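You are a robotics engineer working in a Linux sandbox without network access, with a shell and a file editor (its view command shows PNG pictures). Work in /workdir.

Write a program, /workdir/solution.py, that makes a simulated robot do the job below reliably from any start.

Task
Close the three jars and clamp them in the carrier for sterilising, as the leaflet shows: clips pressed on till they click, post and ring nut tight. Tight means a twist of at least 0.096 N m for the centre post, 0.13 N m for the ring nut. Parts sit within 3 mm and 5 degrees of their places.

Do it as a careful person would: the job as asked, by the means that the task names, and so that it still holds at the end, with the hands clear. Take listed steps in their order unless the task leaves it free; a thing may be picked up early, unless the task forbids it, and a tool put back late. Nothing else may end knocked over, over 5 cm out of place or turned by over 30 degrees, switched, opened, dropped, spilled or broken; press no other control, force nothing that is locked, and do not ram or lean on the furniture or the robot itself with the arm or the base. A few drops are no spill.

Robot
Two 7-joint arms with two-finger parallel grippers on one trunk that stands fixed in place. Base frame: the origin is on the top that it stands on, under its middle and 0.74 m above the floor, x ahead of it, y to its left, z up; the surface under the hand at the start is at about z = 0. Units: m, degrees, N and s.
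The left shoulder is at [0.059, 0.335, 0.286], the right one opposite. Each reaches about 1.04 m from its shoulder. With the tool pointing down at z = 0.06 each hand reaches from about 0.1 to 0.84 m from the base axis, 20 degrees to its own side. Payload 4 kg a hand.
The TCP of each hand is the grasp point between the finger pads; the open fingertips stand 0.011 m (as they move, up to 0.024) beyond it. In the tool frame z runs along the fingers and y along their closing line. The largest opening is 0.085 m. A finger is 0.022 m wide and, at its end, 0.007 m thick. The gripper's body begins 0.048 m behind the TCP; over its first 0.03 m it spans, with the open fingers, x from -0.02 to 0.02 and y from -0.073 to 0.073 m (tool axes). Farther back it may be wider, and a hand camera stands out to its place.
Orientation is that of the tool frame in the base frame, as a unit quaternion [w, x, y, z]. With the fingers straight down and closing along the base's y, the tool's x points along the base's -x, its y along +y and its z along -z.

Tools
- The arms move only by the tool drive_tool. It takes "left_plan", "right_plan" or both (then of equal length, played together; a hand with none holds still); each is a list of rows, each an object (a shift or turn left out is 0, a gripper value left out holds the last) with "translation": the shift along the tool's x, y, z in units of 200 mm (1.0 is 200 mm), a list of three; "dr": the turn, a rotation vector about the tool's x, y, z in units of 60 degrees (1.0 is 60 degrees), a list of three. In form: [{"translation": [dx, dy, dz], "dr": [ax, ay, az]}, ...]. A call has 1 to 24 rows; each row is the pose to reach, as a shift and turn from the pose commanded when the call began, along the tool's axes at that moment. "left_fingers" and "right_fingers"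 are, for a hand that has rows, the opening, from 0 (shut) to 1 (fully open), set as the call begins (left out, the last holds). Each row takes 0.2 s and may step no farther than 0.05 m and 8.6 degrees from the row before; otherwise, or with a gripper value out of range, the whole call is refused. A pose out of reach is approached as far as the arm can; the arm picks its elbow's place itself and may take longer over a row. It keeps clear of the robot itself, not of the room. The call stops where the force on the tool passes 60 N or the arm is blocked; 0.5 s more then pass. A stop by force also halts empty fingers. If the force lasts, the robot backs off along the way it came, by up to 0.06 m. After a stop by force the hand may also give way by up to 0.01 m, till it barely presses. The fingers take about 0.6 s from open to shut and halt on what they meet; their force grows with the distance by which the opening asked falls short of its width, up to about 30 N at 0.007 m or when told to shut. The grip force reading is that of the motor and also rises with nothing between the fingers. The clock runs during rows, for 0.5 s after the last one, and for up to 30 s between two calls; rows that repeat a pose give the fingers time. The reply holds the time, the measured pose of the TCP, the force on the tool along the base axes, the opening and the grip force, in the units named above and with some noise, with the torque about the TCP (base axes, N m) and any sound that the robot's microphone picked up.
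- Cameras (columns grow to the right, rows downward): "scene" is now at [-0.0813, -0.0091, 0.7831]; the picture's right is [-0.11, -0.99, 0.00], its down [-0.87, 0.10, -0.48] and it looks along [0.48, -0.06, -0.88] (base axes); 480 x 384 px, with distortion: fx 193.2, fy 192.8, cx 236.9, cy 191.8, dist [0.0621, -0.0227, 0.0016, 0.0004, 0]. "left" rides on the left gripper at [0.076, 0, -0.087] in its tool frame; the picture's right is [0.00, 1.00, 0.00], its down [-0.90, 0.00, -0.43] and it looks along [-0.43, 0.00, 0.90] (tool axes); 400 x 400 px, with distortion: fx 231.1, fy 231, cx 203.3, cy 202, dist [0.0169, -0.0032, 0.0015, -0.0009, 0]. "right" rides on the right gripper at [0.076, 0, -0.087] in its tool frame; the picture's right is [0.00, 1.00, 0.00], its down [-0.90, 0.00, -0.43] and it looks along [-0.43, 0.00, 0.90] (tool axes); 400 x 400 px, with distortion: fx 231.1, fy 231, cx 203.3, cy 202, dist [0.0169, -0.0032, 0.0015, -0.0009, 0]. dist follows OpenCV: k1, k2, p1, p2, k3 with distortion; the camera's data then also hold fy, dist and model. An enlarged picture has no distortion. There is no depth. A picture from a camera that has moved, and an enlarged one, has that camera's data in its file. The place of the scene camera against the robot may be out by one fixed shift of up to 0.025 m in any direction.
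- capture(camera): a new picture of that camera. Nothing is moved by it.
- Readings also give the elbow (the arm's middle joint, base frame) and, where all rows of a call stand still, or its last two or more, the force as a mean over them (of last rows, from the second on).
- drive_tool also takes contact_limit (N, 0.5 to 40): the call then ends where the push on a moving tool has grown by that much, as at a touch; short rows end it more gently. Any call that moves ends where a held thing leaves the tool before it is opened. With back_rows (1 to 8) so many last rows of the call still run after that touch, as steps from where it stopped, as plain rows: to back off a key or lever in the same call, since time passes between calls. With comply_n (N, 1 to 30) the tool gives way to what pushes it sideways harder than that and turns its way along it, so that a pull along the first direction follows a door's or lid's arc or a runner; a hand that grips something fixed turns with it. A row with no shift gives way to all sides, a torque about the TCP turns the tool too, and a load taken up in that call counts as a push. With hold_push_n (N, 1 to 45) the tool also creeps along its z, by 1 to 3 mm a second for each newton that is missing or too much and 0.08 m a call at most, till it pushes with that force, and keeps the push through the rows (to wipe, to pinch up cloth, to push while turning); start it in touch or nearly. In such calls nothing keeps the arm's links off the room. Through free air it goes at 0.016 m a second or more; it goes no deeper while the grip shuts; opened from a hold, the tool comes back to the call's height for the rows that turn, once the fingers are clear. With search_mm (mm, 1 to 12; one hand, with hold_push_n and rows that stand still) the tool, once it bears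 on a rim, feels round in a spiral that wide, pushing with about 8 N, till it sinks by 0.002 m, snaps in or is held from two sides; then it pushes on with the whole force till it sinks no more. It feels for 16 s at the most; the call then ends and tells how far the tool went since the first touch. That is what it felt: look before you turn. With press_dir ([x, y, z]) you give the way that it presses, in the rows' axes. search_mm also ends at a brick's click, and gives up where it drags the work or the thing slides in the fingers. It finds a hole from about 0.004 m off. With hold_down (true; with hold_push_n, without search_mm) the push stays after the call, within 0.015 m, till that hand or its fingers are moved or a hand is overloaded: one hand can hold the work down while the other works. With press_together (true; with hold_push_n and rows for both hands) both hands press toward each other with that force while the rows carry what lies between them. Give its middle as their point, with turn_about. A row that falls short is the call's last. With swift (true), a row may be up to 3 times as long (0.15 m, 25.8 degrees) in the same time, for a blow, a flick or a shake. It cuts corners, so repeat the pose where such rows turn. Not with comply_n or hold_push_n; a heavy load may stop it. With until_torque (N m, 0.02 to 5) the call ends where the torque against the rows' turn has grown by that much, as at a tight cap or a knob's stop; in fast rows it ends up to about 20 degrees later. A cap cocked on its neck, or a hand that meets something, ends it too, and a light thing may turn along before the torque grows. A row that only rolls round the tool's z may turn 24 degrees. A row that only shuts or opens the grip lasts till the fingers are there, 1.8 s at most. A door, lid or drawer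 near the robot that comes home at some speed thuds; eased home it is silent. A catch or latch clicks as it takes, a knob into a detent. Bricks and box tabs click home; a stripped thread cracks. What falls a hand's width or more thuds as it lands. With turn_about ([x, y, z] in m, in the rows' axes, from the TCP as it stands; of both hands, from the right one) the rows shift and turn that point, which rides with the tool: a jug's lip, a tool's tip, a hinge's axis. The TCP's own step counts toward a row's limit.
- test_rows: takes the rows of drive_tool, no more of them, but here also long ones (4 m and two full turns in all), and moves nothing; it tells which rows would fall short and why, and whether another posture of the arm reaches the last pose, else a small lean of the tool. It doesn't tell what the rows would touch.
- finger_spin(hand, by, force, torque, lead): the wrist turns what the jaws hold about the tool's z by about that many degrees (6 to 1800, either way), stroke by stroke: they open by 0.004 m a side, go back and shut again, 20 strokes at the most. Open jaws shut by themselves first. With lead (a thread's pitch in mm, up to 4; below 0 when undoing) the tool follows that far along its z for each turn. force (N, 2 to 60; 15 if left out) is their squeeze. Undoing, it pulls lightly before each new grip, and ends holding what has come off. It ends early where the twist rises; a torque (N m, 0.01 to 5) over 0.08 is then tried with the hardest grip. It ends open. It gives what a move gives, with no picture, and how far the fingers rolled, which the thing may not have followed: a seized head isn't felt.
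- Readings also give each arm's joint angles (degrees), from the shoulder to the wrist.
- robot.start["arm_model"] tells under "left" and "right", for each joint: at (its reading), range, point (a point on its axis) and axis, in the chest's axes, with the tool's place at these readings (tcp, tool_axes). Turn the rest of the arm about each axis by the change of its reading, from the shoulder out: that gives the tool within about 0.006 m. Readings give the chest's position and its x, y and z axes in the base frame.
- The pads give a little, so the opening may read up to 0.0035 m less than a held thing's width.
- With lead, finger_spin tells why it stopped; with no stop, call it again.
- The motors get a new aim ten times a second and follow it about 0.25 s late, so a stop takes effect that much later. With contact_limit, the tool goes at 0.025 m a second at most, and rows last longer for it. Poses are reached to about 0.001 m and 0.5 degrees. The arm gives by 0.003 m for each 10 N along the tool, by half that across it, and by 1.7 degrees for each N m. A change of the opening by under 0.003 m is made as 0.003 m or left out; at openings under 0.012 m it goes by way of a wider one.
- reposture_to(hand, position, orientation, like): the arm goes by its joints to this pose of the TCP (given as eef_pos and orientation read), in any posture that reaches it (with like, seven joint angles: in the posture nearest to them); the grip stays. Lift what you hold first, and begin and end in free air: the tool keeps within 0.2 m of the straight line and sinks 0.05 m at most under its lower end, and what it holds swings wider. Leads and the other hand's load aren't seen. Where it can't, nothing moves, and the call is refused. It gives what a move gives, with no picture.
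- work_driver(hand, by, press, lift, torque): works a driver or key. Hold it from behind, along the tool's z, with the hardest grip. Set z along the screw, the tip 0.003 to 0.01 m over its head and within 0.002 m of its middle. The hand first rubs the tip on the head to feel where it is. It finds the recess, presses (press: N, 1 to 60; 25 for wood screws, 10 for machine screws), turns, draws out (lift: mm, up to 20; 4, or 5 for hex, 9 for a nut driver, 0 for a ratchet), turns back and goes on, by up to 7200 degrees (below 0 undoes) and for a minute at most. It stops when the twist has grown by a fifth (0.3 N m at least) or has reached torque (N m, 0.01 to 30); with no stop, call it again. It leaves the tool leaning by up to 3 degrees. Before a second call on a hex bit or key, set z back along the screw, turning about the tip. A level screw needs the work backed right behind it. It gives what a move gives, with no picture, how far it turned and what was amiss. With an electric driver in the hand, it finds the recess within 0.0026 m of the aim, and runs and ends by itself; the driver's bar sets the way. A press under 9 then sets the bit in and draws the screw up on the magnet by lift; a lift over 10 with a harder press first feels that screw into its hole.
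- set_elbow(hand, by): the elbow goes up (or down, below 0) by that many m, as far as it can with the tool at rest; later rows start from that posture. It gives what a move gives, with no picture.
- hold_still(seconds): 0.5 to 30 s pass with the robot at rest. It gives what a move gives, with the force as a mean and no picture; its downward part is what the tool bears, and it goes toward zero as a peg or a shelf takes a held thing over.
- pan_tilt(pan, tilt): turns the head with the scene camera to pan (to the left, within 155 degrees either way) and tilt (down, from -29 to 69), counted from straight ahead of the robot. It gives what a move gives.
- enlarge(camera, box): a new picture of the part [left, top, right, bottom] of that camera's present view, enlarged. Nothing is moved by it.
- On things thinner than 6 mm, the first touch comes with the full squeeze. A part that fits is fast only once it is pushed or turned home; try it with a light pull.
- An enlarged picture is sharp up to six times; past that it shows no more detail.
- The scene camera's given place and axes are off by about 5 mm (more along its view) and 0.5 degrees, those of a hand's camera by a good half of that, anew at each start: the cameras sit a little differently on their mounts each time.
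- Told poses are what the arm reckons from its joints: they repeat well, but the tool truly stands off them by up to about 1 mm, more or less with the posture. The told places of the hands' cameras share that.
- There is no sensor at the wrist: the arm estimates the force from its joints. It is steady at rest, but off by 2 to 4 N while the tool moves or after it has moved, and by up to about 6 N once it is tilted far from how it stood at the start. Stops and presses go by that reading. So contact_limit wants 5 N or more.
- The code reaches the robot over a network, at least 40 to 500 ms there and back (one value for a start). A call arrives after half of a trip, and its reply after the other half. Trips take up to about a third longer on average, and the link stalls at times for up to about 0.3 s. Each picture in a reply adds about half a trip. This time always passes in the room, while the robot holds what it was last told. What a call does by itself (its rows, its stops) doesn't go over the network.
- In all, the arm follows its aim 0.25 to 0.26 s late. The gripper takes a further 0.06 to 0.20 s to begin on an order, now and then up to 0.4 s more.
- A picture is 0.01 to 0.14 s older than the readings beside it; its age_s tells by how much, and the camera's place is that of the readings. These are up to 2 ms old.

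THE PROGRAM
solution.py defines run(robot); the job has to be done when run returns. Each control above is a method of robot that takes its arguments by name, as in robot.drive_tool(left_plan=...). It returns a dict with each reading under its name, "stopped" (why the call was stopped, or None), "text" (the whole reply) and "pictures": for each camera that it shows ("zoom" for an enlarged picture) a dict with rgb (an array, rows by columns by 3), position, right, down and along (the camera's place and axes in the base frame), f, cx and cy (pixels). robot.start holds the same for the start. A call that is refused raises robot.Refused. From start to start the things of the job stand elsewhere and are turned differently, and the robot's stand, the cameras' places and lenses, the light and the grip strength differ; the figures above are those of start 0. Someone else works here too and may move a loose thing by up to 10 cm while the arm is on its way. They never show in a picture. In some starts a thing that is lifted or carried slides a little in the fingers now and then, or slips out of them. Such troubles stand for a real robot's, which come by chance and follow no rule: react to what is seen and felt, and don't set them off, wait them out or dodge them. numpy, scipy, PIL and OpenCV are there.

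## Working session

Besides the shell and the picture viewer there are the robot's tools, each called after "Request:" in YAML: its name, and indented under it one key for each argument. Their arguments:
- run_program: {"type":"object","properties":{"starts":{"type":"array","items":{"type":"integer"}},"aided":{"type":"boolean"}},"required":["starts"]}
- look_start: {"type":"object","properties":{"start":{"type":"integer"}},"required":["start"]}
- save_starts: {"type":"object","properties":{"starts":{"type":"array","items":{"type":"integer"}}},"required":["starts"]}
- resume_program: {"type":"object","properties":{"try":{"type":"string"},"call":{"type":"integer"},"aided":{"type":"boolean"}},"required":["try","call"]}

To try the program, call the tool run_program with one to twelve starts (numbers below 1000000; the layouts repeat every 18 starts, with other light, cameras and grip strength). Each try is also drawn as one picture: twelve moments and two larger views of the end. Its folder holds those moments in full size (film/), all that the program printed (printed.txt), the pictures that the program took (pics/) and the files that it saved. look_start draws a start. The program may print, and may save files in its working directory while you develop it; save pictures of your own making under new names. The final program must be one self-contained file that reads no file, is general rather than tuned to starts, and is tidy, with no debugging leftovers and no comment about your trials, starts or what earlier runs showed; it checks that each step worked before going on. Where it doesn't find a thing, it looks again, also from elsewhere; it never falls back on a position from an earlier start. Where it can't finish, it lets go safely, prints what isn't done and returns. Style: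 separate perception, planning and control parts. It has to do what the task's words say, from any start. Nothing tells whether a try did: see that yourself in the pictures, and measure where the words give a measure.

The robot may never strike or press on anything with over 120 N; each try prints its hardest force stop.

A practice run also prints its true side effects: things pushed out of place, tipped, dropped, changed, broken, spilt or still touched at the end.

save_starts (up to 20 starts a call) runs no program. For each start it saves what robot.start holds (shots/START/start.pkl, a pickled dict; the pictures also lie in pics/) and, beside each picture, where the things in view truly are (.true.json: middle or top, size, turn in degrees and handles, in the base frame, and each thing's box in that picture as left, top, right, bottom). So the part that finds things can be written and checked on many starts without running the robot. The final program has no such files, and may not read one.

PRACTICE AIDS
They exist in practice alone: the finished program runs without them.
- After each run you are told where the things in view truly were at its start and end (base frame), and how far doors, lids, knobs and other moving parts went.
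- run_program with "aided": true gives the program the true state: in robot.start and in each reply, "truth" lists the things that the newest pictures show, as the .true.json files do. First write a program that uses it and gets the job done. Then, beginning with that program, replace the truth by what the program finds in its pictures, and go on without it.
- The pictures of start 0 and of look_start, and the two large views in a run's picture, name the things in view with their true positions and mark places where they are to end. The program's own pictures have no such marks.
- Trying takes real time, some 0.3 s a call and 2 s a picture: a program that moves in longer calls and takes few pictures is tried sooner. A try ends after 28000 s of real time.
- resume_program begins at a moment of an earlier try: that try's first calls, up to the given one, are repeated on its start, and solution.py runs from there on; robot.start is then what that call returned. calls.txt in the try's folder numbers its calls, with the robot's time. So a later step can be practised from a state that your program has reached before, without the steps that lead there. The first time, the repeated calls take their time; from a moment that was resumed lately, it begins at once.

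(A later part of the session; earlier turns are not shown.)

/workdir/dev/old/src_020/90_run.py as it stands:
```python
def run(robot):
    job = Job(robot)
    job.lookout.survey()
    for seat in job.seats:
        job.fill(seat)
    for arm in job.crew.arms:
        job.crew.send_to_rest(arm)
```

```bash
cd /workdir && cat src/80_job.py src/90_run.py
```

```text
# ======================================================================================
# Control: the job
# ======================================================================================

POST_TORQUE, NUT_TORQUE = 0.18, 0.3
THREAD_PITCH, POST_THREAD, NUT_THREAD = 1.25 * MM, 5 * MM, 7.5 * MM
CLIP_PUSHES = (15, 25, 35, 45)


class Fitter:
    """Fits a part that hangs lined up over its seat, each kind in its own way, and makes sure that it is home."""

    def __init__(self, handler):
        self.handler, self.lookout = handler, handler.lookout

    def fit(self, move):
        arm, part, seat = move.arm, move.part, move.seat
        goal = self.handler.line_up(move)
        ways = {POST: self.screw_post, SEAL: self.roll_seal, LID: self.seat_lid, CLIP: self.press_clip, NUT: self.screw_nut}
        ways.get(part.kind, self.slip_on)(arm, goal)
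        self.handler.let_go(arm, move.grip.opening)
        part.pose = goal
        if part.kind in (JAR, SEAL, HOLDER):
            self.lookout.check_seat(arm, part)
        part.fitted, seat.part = True, part

    def slip_on(self, arm, goal):
        self.handler.insert(arm, goal, 3 * MM)

    def roll_seal(self, arm, goal):
        way = way_in(SEAL, goal) @ inverse(arm.load.hold)
        arm.move(way[0], step=5 * MM)
        if arm.drive(polyline(way, step=2.5 * MM, angle=2.5), contact_limit=20)["stopped"]:
            raise Setback("the seal catches on the jar's neck")

    def seat_lid(self, arm, goal):
        if self.handler.insert(arm, goal, 5 * MM) > 1.5 * MM and self.handler.lower(arm, goal, 15) > 3 * MM:
            raise Setback("the lid does not come down on its seal")

    def press_clip(self, arm, goal):
        clicks = arm.link.clicks
        self.handler.insert(arm, goal, 6 * MM)
        for push in CLIP_PUSHES:
            if arm.link.clicks == clicks:
                arm.stay(6, hold_push_n=push)
        if arm.link.clicks == clicks:
            raise Setback("the clip does not click")

    def start_thread(self, arm, goal, thread):
        """Sets the load on its stud, with the tool along it."""
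        self.handler.insert(arm, goal, thread + 4 * MM)
        load, tool = arm.load, arm.aim
        if pitch(tool) > 1.5 or norm(load.hold[:2, 3]) > 2 * MM:
            arm.stay(1, opening=load.opening + 0.012)
            arm.move(frame(np.r_[load.part.pose[:2, 3], tool[2, 3]], tool[:3, 1], -Z), step=2 * MM, settle=1)
            arm.load = Load(load.opening, load.part, inverse(arm.tool) @ load.part.pose, load.origin)

    @staticmethod
    def tighten(stroke, thread):
        """Makes strokes, telling each how far there is still to turn, till the twist ends three in a row.

        Returns the angle, and whether that came at the thread's end.
        """
        turned, stops, full = 0, 0, 360 * thread / THREAD_PITCH
        while stops < 3 and turned < full + 720:
            angle, stopped = stroke(0 if stops else full - turned)
            turned += max(angle, 5)
            stops = stops + 1 if stopped and angle < 10 else int(stopped)
        return turned, stops == 3 and turned > full - 540

    def screw_post(self, arm, goal):
        self.start_thread(arm, goal, POST_THREAD)
        turned, tight = self.tighten(lambda _: arm.spin(720, THREAD_PITCH, torque=POST_TORQUE), POST_THREAD)
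        if not tight:
            while turned > -360 and not arm.holds(arm.load.opening):
                turned -= max(abs(arm.spin(-720, THREAD_PITCH)[0]), 90)
            arm.close_on(arm.load.opening)
            raise Setback("the post does not screw down")

    @staticmethod
    def turn_nut(arm, axis, angle, step, torque):
        """Takes a fresh hold of the nut's ring, half a turn back if the wrist needs that, and turns it by up to angle.

        Returns how far it turned, and whether the twist ended that.
        """
        way = np.sign(angle)
        if arm.kinematics.roll_room(arm.posture, way) < 100:
            arm.stay(1, opening=0.05)
            arm.wind(axis, -180 * way, 7.5)
        else:
            arm.stay(1, opening=0.016)
        if not arm.close_on(arm.load.opening):
            raise Setback("the fingers did not close on the nut's ring")
        before, angle = arm.tool, way * np.clip(arm.kinematics.roll_room(arm.posture, way) - 15, 30, abs(angle))
        stopped = arm.wind(axis, angle, step, THREAD_PITCH, until_torque=torque)["stopped"]
        return gap(before, arm.tool)[1], bool(stopped)

    def screw_nut(self, arm, goal):
        """Runs the nut down in long strokes, and does the last half turn slowly, so that its twist is felt in time."""
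        def stroke(left):
            if left > 210:
                return self.turn_nut(arm, axis, min(left - 170, 170), 7.1, 1.5 * NUT_TORQUE)
            return self.turn_nut(arm, axis, 54, 2.25, NUT_TORQUE)

        self.start_thread(arm, goal, NUT_THREAD)
        axis = arm.load.part.pose[:3, 3]
        turned, tight = self.tighten(stroke, NUT_THREAD)
        if not tight:
            while turned > -180:
                turned -= max(self.turn_nut(arm, axis, -170, 7.1, 1.0)[0], 30)
            raise Setback("the nut does not screw down")


class Job:
    """Fills the seats one after the other, and recovers from what goes wrong."""

    MOVES, DEAD_ENDS = 12, 3

    def __init__(self, robot):
        self.link = Link(robot)
        self.crew = Crew(self.link, find_board(self.link))
        self.lookout, self.planner = Lookout(self.crew), Planner(self.crew.space)
        self.handler = Handler(self.crew, self.lookout)
        self.fitter, self.seats = Fitter(self.handler), assembly(self.lookout.carrier)

    def next_move(self, seat):
        """Plans a move; where there is none, the parts in question are marked to be measured anew."""
        self.lookout.find_again(seat.kind)
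        try:
            return self.planner.next_move(seat)
        except Unreachable:
            for part in self.crew.space.loose(seat.kind):
                part.lost = True
            raise

    def make(self, move):
        try:
            self.handler.pick(move)
            if move.seat:
                self.fitter.fit(move)
            else:
                self.handler.set_down(move.arm, move.goals)
        except Setback as setback:
            print(f"Setback: {setback}.")
            self.planner.shun(move)
            self.handler.clear_hand(move.arm)

    def fill(self, seat):
        for _ in range(self.MOVES):
            self.make(persist(self.next_move, seat, tries=self.DEAD_ENDS))
            if seat.part:
                return
        raise Setback(f"the {seat.kind.name} could not be fitted")

    def do(self):
        self.lookout.survey()
        for seat in self.seats:
            self.fill(seat)

    def wind_up(self):
        """Leaves both hands empty and out of the way."""
        for arm in self.crew.arms:
            with contextlib.suppress(Setback):
                self.handler.clear_hand(arm)
                self.crew.send_to_rest(arm)

    def undone(self):
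        return [seat.kind.name for seat in self.seats if not seat.part]


def run(robot):
    try:
        job = Job(robot)
    except Setback as setback:
        print(f"Nothing is done: {setback}.")
        return
    try:
        job.do()
    except Setback as setback:
        print(f"Giving up: {setback}.")
    finally:
        job.wind_up()
        print(f"Not fitted: {', '.join(job.undone())}." if job.undone() else "The jars are closed and clamped.")
```

```bash
cd /workdir && cat src/70_handler.py src/60_lookout.py
```

```text
# ======================================================================================
# Control: picking and placing
# ======================================================================================

TOUCH = 6.0


class Handler:
    """Takes parts up and sets them down."""

    PROBES = [0 * X] + [radius * MM * heading(angle + 30 * ring) for ring, radius in enumerate((1.1, 2.2))
                        for angle in (0, 180, 60, 240, 120, 300)]

    def __init__(self, crew, lookout):
        self.crew, self.space, self.lookout = crew, crew.space, lookout

    def pick(self, move):
        """Takes the part of a move and lifts it a little."""
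        arm, part, grip = self.crew.call_on(move.arm), move.part, move.grip
        arm.set_opening(grip.opening)
        arm.go(*move.way)
        self.lookout.confirm(arm, part)
        try:
            self.close_in(arm, part, grip)
        except Setback:
            self.let_go(arm, grip.opening)
            raise
        self.lookout.measure_hold(arm, part, grip.width)
        arm.move(lifted(arm.aim, 0.025), step=0.008)
        self.check_hold(arm)

    def close_in(self, arm, part, grip):
        tool = part.pose @ grip.approach
        reply = arm.drive(polyline([arm.aim, backed_off(tool, 0.8 * BACK_OFF), tool], step=0.01), contact_limit=8)
        if reply["stopped"] and gap(arm.tool, tool)[0] > 2 * MM:
            self.lookout.doubt(tool[:3, 3])
            raise Setback(f"the hand met something on its way to the {part.kind.name}")
        arm.true_up(tool)
        if part.kind is SEAL and nearest(self.space.ground, carry(tool, arm.load.corners)).min() < 1.5 * MM:
            arm.move(lifted(tool, -4 * MM), step=1 * MM, contact_limit=TOUCH)
        if not arm.close_on(grip.width):
            part.lost = True
            raise Setback(f"the fingers did not close on the {part.kind.name}")
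        part.pose = tool @ inverse(grip.pose)

    @staticmethod
    def feel_hold(arm):
        part = arm.load.part
        part.pose = arm.tool @ arm.load.hold
        if not arm.holds(arm.load.opening):
            raise Setback(f"the {part.kind.name} has slipped out")

    def check_hold(self, arm):
        """Makes sure that the load is still in the fingers, and follows it where it has slid."""
        self.feel_hold(arm)
        self.lookout.follow_hold(arm)

    def carry_to(self, arm, goals, seat=None):
        """Brings the load above the first goal at which it can be set down, and returns that goal."""
        for goal in goals:
            with contextlib.suppress(Unreachable):
                arm.go(*way_down(goal, inverse(arm.load.hold), seat))
                self.check_hold(arm)
                return goal
        raise Setback(f"there is no free way with the {arm.load.part.kind.name}")

    def lower(self, arm, goal, force=TOUCH):
        """Lowers the load onto a goal till it touches, and returns by how much it stays above."""
        tool = goal @ inverse(arm.load.hold)
        touched = arm.move(lifted(tool, -8 * MM), step=3 * MM, contact_limit=force)["stopped"]
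        self.feel_hold(arm)
        if not touched:
            raise Setback(f"the {arm.load.part.kind.name} finds nothing to rest on")
        return arm.tool[2, 3] - tool[2, 3]

    @staticmethod
    def let_go(arm, opening):
        if arm.load.part:
            arm.load.part.held = False
        arm.set_opening(opening)
        arm.move(backed_off(arm.aim), step=0.015)

    def set_down(self, arm, goals):
        """Sets the load down, to be looked at again as it has come to rest."""
        part, goal = arm.load.part, self.carry_to(arm, goals)
        if self.lower(arm, goal) > 8 * MM:
            self.lookout.doubt(goal[:3, 3])
        self.let_go(arm, min(arm.load.opening + 0.02, FULL_OPENING))
        part.lost = True

    def line_up(self, move):
        """Brings the load just over its seat, by pictures of both, and returns the pose in which it is to end."""
        arm, seat = move.arm, move.seat
        self.carry_to(arm, move.goals, seat)
        self.lookout.sight(arm, seat.support())
        goal = seat.nearest_pose(arm.load.part.pose)
        above = lifted(goal, seat.rise + 4 * MM)
        arm.move(above @ inverse(arm.load.hold), step=0.008, settle=1)
        self.check_hold(arm)
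        distance, angle = gap(inverse(arm.load.hold), move.grip.pose)
        if distance > 8 * MM or angle > 10:
            raise Setback(f"the {seat.kind.name} has slid too far in the fingers")
        arm.true_up(above @ inverse(arm.load.hold))
        return goal

    def insert(self, arm, goal, slack):
        """Lowers the lined-up load to within slack of a goal, and returns by how much it stays above.

        Where it catches, it is tried a little to each side.
        """
        above = arm.aim
        for offset in self.PROBES:
            if offset.any():
                arm.drive([above, shift(offset) @ above])
            if (height := self.lower(arm, shift(offset) @ goal)) < slack:
                return height
        raise Setback(f"the {arm.load.part.kind.name} does not go down")

    def clear_hand(self, arm):
        """After a setback: puts what the hand still holds back where it came from, or else down where it is."""
        load = arm.load
        if not load.part:
            return
        if arm.holds(load.opening):
            with contextlib.suppress(Setback):
                arm.move(lifted(arm.aim, 0.03), step=0.01, contact_limit=20)
                self.check_hold(arm)
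                return self.set_down(arm, [load.origin])
        if arm.holds(load.opening):
            arm.move(lifted(arm.aim, -arm.aim[2, 3]), step=0.01, contact_limit=TOUCH)
        load.part.pose, load.part.held, load.part.lost = arm.tool @ load.hold, False, True
        arm.set_opening(min(load.opening + 0.012, FULL_OPENING))
        tools = arm.aim[None]
        if arm.load.lowest(tools)[0] < self.space.clutter() + 0.01 or self.space.hand_room(tools, arm.load)[0] < 0.025:
            arm.move(backed_off(arm.aim), step=0.015, contact_limit=10)


# ======================================================================================
# Control: looking for the parts
# ======================================================================================

WIDE_REACHES = (4 * MM, 3 * MM, 2 * MM, 1 * MM, 0.6 * MM, 0.4 * MM)
LOW_LEVEL = 0.8 * BOARD_TOP
PROOF, LIKENESS = 0.72, 0.55
CLOSE, FAR = 0.255, 0.32


def find_board(link):
    """Roughly where the board lies, judged by the carrier as the head's camera shows it."""
    places = grid(ticks(0.2, 0.6, PATCH), ticks(-0.32, 0.24, PATCH), (BOARD_TOP,))
    for pan in (None, 0, -20, 20):
        if pan is not None:
            link.call("pan_tilt", pan=pan, tilt=60)
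        camera = Camera(link.call("capture", camera="scene")["pictures"]["scene"])
        reply = link.call("enlarge", camera="scene", box=camera.window(np.eye(4), places.mean(0), 0.46))
        found = sightings(CARRIER, Scan([Picture(reply["pictures"]["zoom"], camera)], 4 * MM), places)
        if found and found[0][0] > 0.38:
            return shift(found[0][1][:3, 3] - CARRIER_ON_BOARD[:3, 3])
    raise Setback("the carrier is not to be seen")


def patches_round(point, reach, levels):
    across = ticks(-reach, reach, PATCH)
    return grid(point[0] + across, point[1] + across, levels)


def slide_axes(tool):
    """Axes in which a load slips: y is the closing line, and z leads down between the pads."""
    closing = tool[:3, 1]
    return frame(tool[:3, 3], closing, closing[2] * closing - Z)


def slips(tool, pose):
    """Poses into which a load may have slipped: down between the pads, or turned about their closing line."""
    return ([shift(depth * MM * slide_axes(tool)[:3, 2]) @ pose for depth in (5, 10, 15, 20)]
            + [turned_about(pose, tool[:3, 3], tool[:3, 1], angle) for angle in (-24, -12, 12, 24)])


class Lookout:
    """Finds the parts with the hands' cameras and keeps their poses up to date."""

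    TILES = [(0.19, 0.093), (0, 0.093), (-0.19, 0.093), (-0.19, 0.28), (0, 0.28), (0.19, 0.28)]
    FALSE_LEADS = 2

    def __init__(self, crew):
        self.crew, self.space = crew, crew.space
        self.carrier, self.carrier_checked = Part(CARRIER, self.space.board @ CARRIER_ON_BOARD), False
        self.carrier.fitted = self.carrier.lost = True
        self.space.parts.append(self.carrier)
        self.last_seen, self.inspected = {}, []

    def arm_for(self, point):
        return self.crew.call_on(self.space.arms_for(point)[0])

    def views(self, arm, target, radius, height, count, yaws=itertools.repeat(range(0, 360, 30))):
        """Pictures of a ball from directions far apart, as many of them as the arm can take."""
        pictures = []
        for _, choice in zip(range(count), yaws):
            used = [unit(picture.pose[:3, 3] - target) for picture in pictures[-2:]]
            with contextlib.suppress(Setback):
                pictures.append(arm.view(target, radius, height, direction_cost=apart_from(used), yaws=choice))
        return pictures

    def blockers(self, point, without=()):
        """The solids of the parts that may hide a point."""
        return [solid for part in self.space.parts if not (part.lost or part in without)
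                and norm(part.middle() - point) < part.kind.radius + 0.1 for solid in part.placed(part.kind.opaque)]

    def fit(self, part, pictures, ties, guess=None, **options):
        guess = part.pose if guess is None else guess
        return Fit(part.kind, guess, pictures, ties, blockers=self.blockers(part.middle(), [part]), **options)

    def find_carrier(self, arm):
        """Finds the carrier near where it was; what is fitted to it has gone along."""
        was = self.carrier.pose
        pictures = self.views(arm, was[:3, 3], 0.16, FAR, 2)
        for _, pose in sightings(CARRIER, Scan(pictures, 3 * MM), patches_round(was[:3, 3], 0.12, (BOARD_TOP,)))[:3]:
            pose = pose @ turn(Z, 120 * round(turn_vector(pose, was)[2] / 120))
            fit = Fit(CARRIER, pose, pictures, STANDING, WIDE_REACHES)
            if fit.score > 0.2:
                for part in self.space.parts:
                    if part.fitted:
                        part.pose = fit.pose @ inverse(was) @ part.pose
                self.carrier.lost, self.carrier_checked = False, True
                return
        raise Setback("the carrier is not to be seen")

    def calibrate(self, arm):
        """Finds how the hand's camera truly sits, from views of the carrier from all sides."""
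        if self.carrier.lost:
            self.find_carrier(arm)
        yaws = [[arm.sign * yaw + change for change in (0, 30, -30)] for yaw in (0, 90, 180, 270)]
        pictures = self.views(arm, self.carrier.middle(), 0.105, CLOSE, 4, yaws)
        fit = Fit(CARRIER, self.carrier.pose, pictures, leeway((5, 5, 0.01), (0.01, 0.01, 5)), WIDE_REACHES, calibrate=True)
        if fit.score < 0.3:
            arm.camera.error, self.carrier.lost = np.eye(4), True
            raise Setback("the carrier does not show clearly")
        self.carrier.pose, self.carrier_checked = fit.pose, False

    def tiles(self, arm):
        """Pictures that cover the arm's half of the table."""
        pictures = []
        for x, y in self.TILES:
            target = carry(self.space.board, (x, arm.sign * y, 0.015))
            pictures += self.views(arm, target, 0.15, FAR, 1, [range(0, 360, 90)])
        if not pictures:
            raise Setback(f"the {arm.side} camera gets no view of the table")
        arm.camera.cast = colour_cast(pictures, self.space.board)
        return pictures

    def table_patches(self):
        return carry(self.space.board, grid(ticks(-0.24, 0.32, PATCH), ticks(-0.4, 0.4, PATCH), (LOW_LEVEL,)))

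    def survey(self):
        """Measures the table and finds every part on it."""
        arms = sorted(self.crew.arms, key=lambda arm: norm(arm.tool[:2, 3] - self.carrier.pose[:2, 3]))
        persist(self.find_carrier, arms[0])
        self.space.furnish(self.carrier.pose @ inverse(CARRIER_ON_BOARD))
        pictures = []
        for arm in arms:
            persist(self.calibrate, persist(self.crew.call_on, arm))
            pictures += persist(self.tiles, arm)
        self.space.furnish(Fit(BOARD, self.carrier.pose @ inverse(CARRIER_ON_BOARD), pictures, STANDING).pose)
        with contextlib.suppress(Setback):
            self.comb(pictures, self.table_patches(), 14)

    def missing(self, kind):
        return STOCK[kind] - sum(part.kind is kind and not part.lost for part in self.space.parts)

    def vacant(self, kind, pose):
        """Whether a part could lie at a pose: in the booth, and not inside something else."""
        points, middle = carry(pose, kind.outline), carry(pose, kind.middle)
        room = np.minimum(nearest(self.space.solids() + self.space.columns, points), self.space.furniture_room(points))
        return (self.space.in_booth(middle) and (room < -1.5 * MM).mean() < 0.15
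                and all(norm(part.middle() - middle) > 0.012 for part in self.space.loose(*STOCK)))

    def comb(self, pictures, places, visits):
        """Looks for the missing parts: where pictures from afar seem to show them, then at the likeliest places."""
        leads = self.follow_leads(Scan(pictures, 2.5 * MM), places)
        places = [place for place in places if self.space.in_booth(place) and self.space.furniture_room(place) > 0.01]
        for kind in filter(self.missing, STOCK):
            for place in sorted(places, key=lambda place: -self.promise(kind, place, leads[kind]))[:visits]:
                if self.missing(kind):
                    self.inspect(kind, place)

    def comb_table(self):
        if any(map(self.missing, STOCK)):
            arms = self.space.arms_for(self.carrier.middle())
            pictures = [picture for arm in arms for picture in self.tiles(self.crew.call_on(arm))]
            self.comb(pictures, self.table_patches(), 14)

    def follow_leads(self, scan, places):
        """Examines the likeliest sightings of the missing parts from close by; returns all sightings of each kind."""
        leads, queues, nominees = {}, {}, []

        def nominate(kind):
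            pose = next(queues[kind], None)
            if pose is not None:
                nominees.append(Part(kind, pose))
                self.space.parts.append(nominees[-1])
                scan.blank(nominees[-1])

        for part in self.space.standing():
            scan.blank(part)
        for kind in filter(self.missing, STOCK):
            leads[kind] = sightings(kind, scan, places)
            poses = filter(functools.partial(self.vacant, kind), (pose for _, pose in leads[kind]))
            queues[kind] = itertools.islice(poses, self.missing(kind) + self.FALSE_LEADS)
            for _ in range(self.missing(kind)):
                nominate(kind)
        while nominees:
            hand = min(self.crew.arms, key=lambda arm: arm.resting).tool[:3, 3]
            part = min(nominees, key=lambda part: norm(part.middle() - hand)
                       + self.space.arms_for(part.middle())[0].resting)
            nominees.remove(part)
            if not self.examine(part):
                nominate(part.kind)
        return leads

    def promise(self, kind, place, leads):
        """How likely a part lies round a place: by the sightings there, by where it or its like was, by past visits."""
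        ratings = [rating for rating, pose in leads if norm((carry(pose, kind.middle) - place)[:2]) < 0.6 * PATCH]
        hints = [self.last_seen[kind]] if kind in self.last_seen else [part.middle() for part in self.space.loose(kind)]
        visits = sum(norm(place - other) < PATCH / 2 for other in self.inspected)
        return max(ratings, default=0.1) - min((norm((hint - place)[:2]) for hint in hints), default=0) - 0.3 * visits

    def inspect(self, kind, place):
        """Searches one patch from close by, also for a part that leans or lies on something."""
        self.inspected.append(place)
        levels = [2, 9, 16, 23] + [88, 95, 102] * any(
            part.fitted and part.kind is JAR and norm((part.middle() - place)[:2]) < PATCH for part in self.space.parts)
        pictures = self.close_views(place + 0.015 * Z, PATCH)
        scan = Scan(pictures, 2 * MM)
        for part in self.space.loose(*STOCK):
            scan.blank(part)
        found = sightings(kind, scan, grid(place[:1], place[1:2], np.array(levels) * MM), (0, 13, 26))
        for pose in itertools.islice(filter(functools.partial(self.vacant, kind), (pose for _, pose in found)), 2):
            part = Part(kind, pose)
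            fit = self.identify(part, pictures)
            if clarity(fit) > LIKENESS and self.missing(kind):
                self.space.parts.append(Part(kind, fit.pose))
                self.examine(self.space.parts[-1])

    def close_views(self, point, radius):
        for arm in self.space.arms_for(point):
            with contextlib.suppress(Setback):
                pictures = self.views(self.crew.call_on(arm), point, radius, CLOSE, 3)
                if len(pictures) > 1:
                    return pictures
        return []

    def identify(self, part, pictures):
        point = np.r_[part.middle()[:2], max(part.foot(), 0.012 if part.kind is SEAL else 0.005)]
        return best_fit(part.kind, point, pictures, self.blockers(point, [part]))

    def examine(self, part):
        """Measures a part from close by, and tells whether it is near its pose; if not, it is struck off."""
        kind, pictures = part.kind, self.close_views(part.middle(), part.kind.radius + 0.015)
        fit = self.identify(part, pictures) if pictures else None
        if not fit or clarity(fit) < PROOF or any(other.kind is kind and difference(kind, other.pose, fit.pose) < 4 * MM
                                                  for other in self.space.standing([part])):
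            self.space.parts.remove(part)
            return False
        part.pose, part.lost = self.space.settled(kind, fit.pose), False
        on_sticks = kind is SEAL and part.tilt() < 1 and abs(part.foot() - BOARD_TOP - STICK_HEIGHT) < 1 * MM
        if on_sticks and all(norm(sticks.middle() - part.middle()) > 0.04 for sticks in self.space.loose(STICKS)):
            self.space.parts.append(Part(STICKS, part.pose))
        return True

    def find_again(self, kind):
        """Looks for the lost parts where they were, then round there, then all over the table; one of a kind is needed."""
        if self.carrier.lost:
            self.find_carrier(self.arm_for(self.carrier.middle()))
        lost = [part for part in self.space.parts if part.lost]
        for part in lost:
            part.pose = self.space.landing(part.kind, part.pose)
        gone = [part for part in lost if not self.examine(part)]
        for part in gone:
            if self.missing(part.kind):
                self.last_seen[part.kind] = point = np.r_[part.middle()[:2], 0.015]
                pictures = self.views(self.arm_for(point), point, 0.15, FAR, 2)
                self.comb(pictures, patches_round(point, 0.12, (LOW_LEVEL,)), 6)
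        if gone or not self.space.loose(kind):
            self.comb_table()
        if not self.space.loose(kind):
            raise Setback(f"no {kind.name} is to be seen")

    def doubt(self, point):
        """Has the loose parts round a point looked for again."""
        for part in self.space.loose(*STOCK):
            part.lost = norm(part.middle() - point) < 0.16

    def glance(self, part, picture):
        """Fits a part to one picture; returns the fit and the part's pose, whose height one picture does not tell."""
        fit = self.fit(part, [picture], NUDGED)
        return fit, lifted(fit.pose, part.pose[2, 3] - fit.pose[2, 3])

    def confirm(self, arm, part):
        """Checks, from where the hand is, that a part still lies where it did, and brings its pose up to date."""
        fit, pose = self.glance(part, arm.shoot(part.middle(), part.kind.radius + 0.01))
        distance, angle = gap(part.pose, pose)
        if clarity(fit) < LIKENESS or distance > 4 * MM or angle > 5:
            part.lost = True
            raise Setback(f"the {part.kind.name} is not where it was")
        part.pose = pose

    def sight(self, arm, part):
        """Measures a part of the assembly from where the hand is. If it does not show, the carrier is in doubt."""
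        fit, pose = self.glance(part, arm.shoot(part.middle(), part.kind.radius + 0.005))
        checked, self.carrier_checked = self.carrier_checked, False
        if fit.score > 0.25:
            part.pose = pose
        elif not checked:
            self.carrier.lost = True
            raise Setback("the carrier is not where it was")

    def fit_load(self, arm, picture, guess):
        return self.fit(arm.load.part, [picture], leeway((1.5, 0.3, 10), (1, 6, 1), slide_axes(arm.tool)), guess)

    def measure_hold(self, arm, part, width):
        """Measures a part that the fingers have closed on, while its support still tells its height and lean."""
        picture = arm.shoot(part.middle(), part.kind.radius + 0.01)
        part.pose, part.held = self.glance(part, picture)[1], True
        arm.load = Load(width, part, inverse(arm.tool) @ part.pose, part.pose)
        fit = self.fit_load(arm, picture, part.pose)
        arm.load.seen, arm.load.clarity = inverse(arm.tool) @ fit.pose, clarity(fit)

    def follow_hold(self, arm):
        """Where the load has clearly moved in the picture, moves its hold by as much."""
        load, part = arm.load, arm.load.part
        picture = arm.shoot(part.middle(), part.kind.radius + 0.015)
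        still = self.fit(part, [picture], leeway(0.1, 0.1), arm.tool @ load.seen, reaches=Fit.REACHES[-1:])
        slid = self.fit_load(arm, picture, still.guess)
        if clarity(slid) < 0.75 * load.clarity:
            slid = max([slid] + [self.fit_load(arm, picture, guess) for guess in slips(arm.tool, still.guess)], key=clarity)
        if clarity(slid) > max(1.2 * clarity(still), LIKENESS):
            seen = inverse(arm.tool) @ slid.pose
            arm.load = load.slid(seen)
            part.pose = arm.tool @ arm.load.hold

    def check_seat(self, arm, part):
        """Makes sure that a part which has just been let go shows where it should, and lies level."""
        fit = self.fit(part, [arm.shoot(part.middle(), part.kind.radius + 0.01)], leeway(4, 6))
        distance, angle = gap(part.pose, fit.pose)
        if fit.score < 0.3 or distance > 5 * MM or angle > 3.5:
            part.lost = True
            raise Setback(f"the {part.kind.name} does not lie as it should")
```

```bash
cd /workdir && cat src/00_head.py src/20_parts.py src/46_grips.py; cat tools/lg.sh tools/track.py
```

```text
"""Closes three jars and clamps them in the sterilising carrier.

The steps follow the leaflet: centre post, jars, seals, lids, clips, holder, ring nut.
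Lengths are in metres and angles in degrees; a pose is a 4 x 4 matrix in the base frame.
"""
import contextlib
import copy
import functools
import itertools

import cv2
import numpy as np
from scipy import ndimage
from scipy.spatial import ConvexHull
from scipy.spatial.transform import Rotation

MM = 0.001
X, Y, Z = np.eye(3)


class Setback(Exception):
    """A step did not work out, but may be tried again."""


class Unreachable(Setback):
    """There is no free way to a pose."""


def persist(step, *arguments, tries=3):
    """Takes a step, and takes it again if it does not work out."""
    for _ in range(tries - 1):
        with contextlib.suppress(Setback):
            return step(*arguments)
    return step(*arguments)


# ======================================================================================
# The parts
# ======================================================================================

def block(xs, ys, zs, pose=np.eye(4)):
    return Box(xs, ys, zs, pose, scale=MM)


class Kind:
    """A kind of part, in a frame that has z up and its origin under the middle when it stands.

    solids give its shape; where it is of glass, shown are the edges that can be seen and opaque
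    what hides things. A turn about z by period leaves it as it was (0: any turn does).
    rests are the directions in its frame that may point up when it lies on the table.
    colour is a hue, the spread of that hue and the least saturation.
    Rounded edges make it look smaller than it is: looks is the share that shows and the doubt about that.
    """

    def __init__(self, name, solids, period, rests=(Z,), colour=None, shown=None, opaque=None, spacing=2 * MM,
                 looks=(0.996, 0.005)):
        self.name, self.solids, self.period, self.rests, self.colour = name, solids, period, unit(rests), colour
        self.opaque = solids if opaque is None else opaque
        self.edges = np.concatenate([solid.edges(spacing) for solid in shown or solids])
        self.surface = np.concatenate([solid.surface(1.5 * spacing) for solid in solids])
        self.hull = self.surface[ConvexHull(self.surface).vertices]
        self.extents = np.c_[self.hull.min(0), self.hull.max(0)]
        self.middle = self.extents.mean(1) * (1 if period == 360 else Z)
        self.radius = norm(self.hull - self.middle).max()
        self.outline = self.surface[::len(self.surface) // 150 + 1]
        share, self.doubt = looks
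        self.edges[:, :3] = self.middle + share * (self.edges[:, :3] - self.middle)
        self.edges[:, 6] *= share


RED, ORANGE, BRASS, GREEN, PALE_GREEN = (7, 7, 0.45), (18, 6, 0.7), (41, 8, 0.78), (143, 25, 0.33), (130, 45, 0.16)
BOARD_TOP, STICK_HEIGHT = 10 * MM, 8 * MM
CARRIER_ON_BOARD = shift(0.04, 0, BOARD_TOP) @ turn(Z, 60)
RING_PLACES = [turn(Z, angle) @ shift(57 * MM, 0, 0) for angle in (0, 120, 240)]

BOARD = Kind("board", [block((-150, 150), (-350, 350), (0, 10))], 180, spacing=8 * MM)
STICKS = Kind("sticks", [block((-30, 30), (side * 8, side * 14), (-STICK_HEIGHT / MM, 0)) for side in (1, -1)], 180)
CARRIER = Kind("carrier", [Cylinder(98, (0, 6.5)), Cylinder(95, (6.5, 8.7)), Cylinder(11, (8.7, 14.3)), Cylinder(4, (14.3, 29))]
               + [Cylinder(31.2, (8.7, 18.7), 29, place) for place in RING_PLACES], 120,
               spacing=4 * MM, looks=(0.996, 0.002))
POST = Kind("post", [Cylinder(9, (0, 97.5)), Cylinder(4, (97.5, 123)), Cylinder(2.9, (123, 124.3))], 0, (Z, X), BRASS,
            looks=(0.995, 0.02))
JAR = Kind("jar", [Cylinder(27.5, (0, 66.5)), Cylinder(31, (66.5, 70.5)), Cylinder(22.5, (70.5, 80))], 0,
           (Z, X + 0.05 * Z), RED, opaque=[Cylinder(24.9, (4.5, 59.5))], looks=(0.998, 0.002),
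           shown=[Cylinder(24.9, (4.5, 59.5)), Cylinder(27.5, (1, 65)), Circle(31, 66.5), Circle(31, 70.5),
                  Circle(22.7, 70.5), Circle(21.4, 79.8), Circle(20, 78)])
SEAL = Kind("seal", [Cylinder(30.5, (0, 2.5), 23.1), block((30, 37.7), (-5, 5), (0, 2.5))], 360, colour=ORANGE,
            looks=(1.0, 0.002))
LID = Kind("lid", [Cylinder(30.7, (0, 12.3)), Cylinder(12.1, (12.3, 15))], 0, (Z, -Z), PALE_GREEN, opaque=[], looks=(0.993, 0.003),
           shown=[Cylinder(30.7, (0.2, 10.7)), Circle(29, 12.4), Circle(24.6, 0), Circle(23.7, 7.8),
                  Circle(12.1, 12.3), Circle(12.1, 15)])
CLIP = Kind("clip", [block((-34, 34), (-7, 7), (26, 28)), block((-9, 9), (-7, 7), (38, 40))]
            + [block((side * a, side * b), (-7, 7), zs) for side in (1, -1)
               for a, b, zs in ((32.4, 34, (0, 26)), (30.4, 32.4, (1, 3)), (7, 9, (28, 38)))], 180, (Z, Y, X, -Z))
HOLDER = Kind("holder", [Cylinder(14, (0, 16.2), 4.4)]
              + [block((12, 65.8), (-7.5, 7.5), (0.5, 3.8), turn(Z, angle)) for angle in (0, 120, 240)], 120, (Z, -Z), GREEN,
              looks=(0.997, 0.012))
NUT = Kind("nut", [Cylinder(13.9, (0, 14.1)), Cylinder(12, (14.1, 17.2)), Torus(15.9, 6.4, shift(0, 0, 34.1 * MM) @ turn(X, 90))],
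           180, (Z, Y - 0.29 * Z, Y + 0.8 * X, Y - 0.8 * X), BRASS)

STOCK = {SEAL: 3, HOLDER: 1, JAR: 3, LID: 3, NUT: 1, POST: 1, CLIP: 3}


class Part:
    """One thing on the table, with its pose as last seen; it is lost while that pose is not to be trusted."""

    def __init__(self, kind, pose):
        self.kind, self.pose = kind, pose
        self.held = self.lost = self.fitted = False

    def middle(self):
        return carry(self.pose, self.kind.middle)

    def placed(self, solids):
        return [moved(solid, self.pose) for solid in solids]

    def tilt(self):
        return angle_between(self.pose[:3, 2], Z)

    def foot(self):
        return carry(self.pose, self.kind.hull)[:, 2].min()

    def bounds(self):
        return Box(*self.kind.extents, self.pose)


# ======================================================================================
# Planning: grips
# ======================================================================================

DOWN = np.diag([-1.0, 1, -1, 1])
BACK_OFF = 0.045


def backed_off(tool, distance=BACK_OFF):
    return tool @ shift(0, 0, -distance)


def lifted(pose, height):
    return shift(0, 0, height) @ pose


def pitch(tools):
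    return angle_between(tools[..., :3, 2], -Z)


class Grip:
    """A way to hold a kind of part: the tool's pose in the part's frame, and the width between the pads.

    seats tells whether the part can be fitted to its place with this grip. approach is the tool's pose before
    the fingers close; where it differs, they turn the part in line as they do.
    """

    def __init__(self, fingertips, width, seats, cost):
        self.pose = self.approach = backed_off(fingertips, fingertip(width))
        self.width, self.opening, self.seats, self.cost = width, min(width + 12 * MM, FULL_OPENING), seats, cost

    def askew(self, axis, angle):
        twin = copy.copy(self)
        twin.approach = self.pose @ turned_about(np.eye(4), (fingertip(self.width) - 6 * MM) * Z, axis, angle)
        twin.opening, twin.cost = self.opening + 0.35 * MM * angle, self.cost + 5 * angle
        return twin

    def fits_round(self, kind):
        """Whether the open hand comes in without touching the part."""
        way = np.array([inverse(backed_off(self.approach, back)) for back in (0, 0.01, 0.02)])
        return nearest(empty_hand(self.opening).solids, carry(way, kind.surface)).min() > 2 * MM


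def grip_family(width, tips, turns=range(0, 360, 15), axes=np.eye(4), seats=False, cost=0):
    """Grips from above some axes, closing along their y and turned about their z.

    Each tip gives the tool's lean towards x and the x and z of the fingertips; lengths are in millimetres.
    """
    return [Grip(axes @ turn(Z, angle) @ shift(x * MM, 0, z * MM) @ turn(Y, lean) @ DOWN, width * MM, seats, cost)
            for angle in turns for lean, x, z in tips]


def both_ways(*tips):
    return [(side * lean, side * x, z) for lean, x, z in tips for side in ((1, -1) if lean else (1,))]


def leg_pinches():
    """Grips on one leg of a clip, from its edge or its tip; they get it out of a corner."""
    tips = [(lean, 11 * np.cos(np.radians(lean)) - 22.5, 11 * np.sin(np.radians(lean)) - 5.5) for lean in range(0, 91, 15)]
    tips += [(-15, -9, -2.7), (-30, -6, 0)]
    return [grip for leg, side, flip in itertools.product((1, -1), repeat=3) for grip in grip_family(
        3.6, [(flip * lean, flip * x, z) for lean, x, z in tips], (90 - 90 * flip,),
        frame(leg * 32.2 * MM * X, -side * X, side * Y), cost=150)]


ALONG_X, ALONG_Y = (90, 270), (0, 180)
TAB_TIPS = [(0, 44.5, -4), (-15, 45.1, -1.2), (-25, 45.5, 0.6), (-29, 45.5, 1.4), (-35, 45.5, 2.5)]
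GRIPS = {
    POST: grip_family(18, [(0, 0, 70)], seats=True) + grip_family(18, [(35, 1, 66), (45, 0, 66), (55, -1, 66), (90, -7, 55)]),
    JAR: grip_family(62, [(0, 0, 58)], seats=True) + grip_family(62, both_ways((15, 0, 59)), seats=True, cost=40)
    + grip_family(55, [(40, 0, 20), (47, -3, 22), (55, -5, 26)] + both_ways((70, -8, 30), (90, -8, 36), (110, -8, 40))),
    SEAL: grip_family(10, TAB_TIPS, (0,), seats=True)
    + grip_family(10, [(-lean, -x, z) for lean, x, z in TAB_TIPS], (180,), seats=True, cost=60)
    + grip_family(10, [(0, 44.5, 0.7), (-15, 44, 3.5)], (0,), seats=True, cost=400)
    + grip_family(10, [(0, -44.5, 0.7), (15, -44, 3.5)], (180,), seats=True, cost=460),
    LID: grip_family(61.4, [(0, 0, 2.5)], seats=True)
    + grip_family(61.4, both_ways((15, -3, 5), (25, -4, 6.7), (35, -5, 8.5), (45, -5.5, 10)), seats=True, cost=60),
    CLIP: grip_family(18, [(0, 0, 28.8)], ALONG_X, seats=True)
    + grip_family(68, both_ways((35, 3.5, 12), (45, 2.3, 12), (55, 0.8, 13), (70, -1.7, 16), (90, -5.5, 15), (110, -1.7, 16)), ALONG_X)
    + grip_family(18, both_ways((35, 3.5, 32.3), (45, 2.3, 34.8), (90, -5.5, 40.5)), ALONG_X, cost=40)
    + grip_family(14, both_ways((0, 0, 20), (15, 0, 21), (30, 0, 22), (45, 0, 22)), ALONG_Y)
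    + [grip for side in (1, -1) for grip in grip_family(
        14, both_ways((0, 0, -5.5), (15, 0, -2.7), (28, 0, -0.4)), ALONG_Y, shift(0, 0, 33 * MM) @ turn(X, side * 90))]
    + leg_pinches(),
    HOLDER: grip_family(28, both_ways((0, 0, 5.5), (15, 0, 8.2)), seats=True),
    NUT: grip_family(6.4, [(0, 0, 19)], ALONG_Y, seats=True) + grip_family(6.4, both_ways((25, 0, 32)), ALONG_Y)
    + grip_family(27.8, both_ways((75, -3, 7.5), (90, -6, 7), (105, -4, 6)), range(0, 360, 10)),
}
SAFE_LEANS = {NUT: (0, 12, 22), JAR: (0, 10)}


@functools.cache
def skew_grips(kind):
    """Grips that come in askew on the thin places of a kind, for where there is no room for any other."""
    grips = [grip.askew(turn(Y, way)[:3, 0], angle) for grip in GRIPS[kind] if grip.width < 15 * MM
             for angle in (18, 33) for way in range(0, 360, 45)]
    return [grip for grip in grips if grip.fits_round(kind)]


#!/bin/bash
# lg.sh RUN FROM TO [width]: the log between two calls, compact
awk -v a=$2 -v b=$3 '{split($0,x,/[\[|]/); if (x[2]>=a && x[2]<=b) print}' /workdir/runs/$1/log.txt | sed -E "s/ +/ /g; s/\[ /[/g; s/'//g; s/stopped in row ([0-9]+) \((left|right) hand\): /STOP\1 /; s/the force on the tool changed by as much as was asked.*/touch]/; s/; the commanded pose.*//; s/\[?joints allow a turn[^]]*\]?\]?//; s/contact_limit/cl/" | cut -c1-${4:-170}
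import sys,pickle,glob
run=sys.argv[1]; names=sys.argv[2].split(','); lo=int(sys.argv[3]); last=None
for n in sorted(int(f.split('/')[-1][:-4]) for f in glob.glob(f'/workdir/runs/{run}/p/[0-9]*.pkl')):
    if n<lo or (len(sys.argv)>4 and n>int(sys.argv[4])): continue
    T=pickle.load(open(f'/workdir/runs/{run}/p/{n}.pkl','rb'))['truth']
    row=[(t['name'].split()[-1],[round(x*1e3) for x in t['centre']],round(t.get('yaw',0)),round(t.get('tilt',0))) for t in T if t['name'].split()[-1] in names]
    if row!=last: print(n,' '.join(f'{a} {b} y{c} t{d}' for a,b,c,d in row))
    last=row
```

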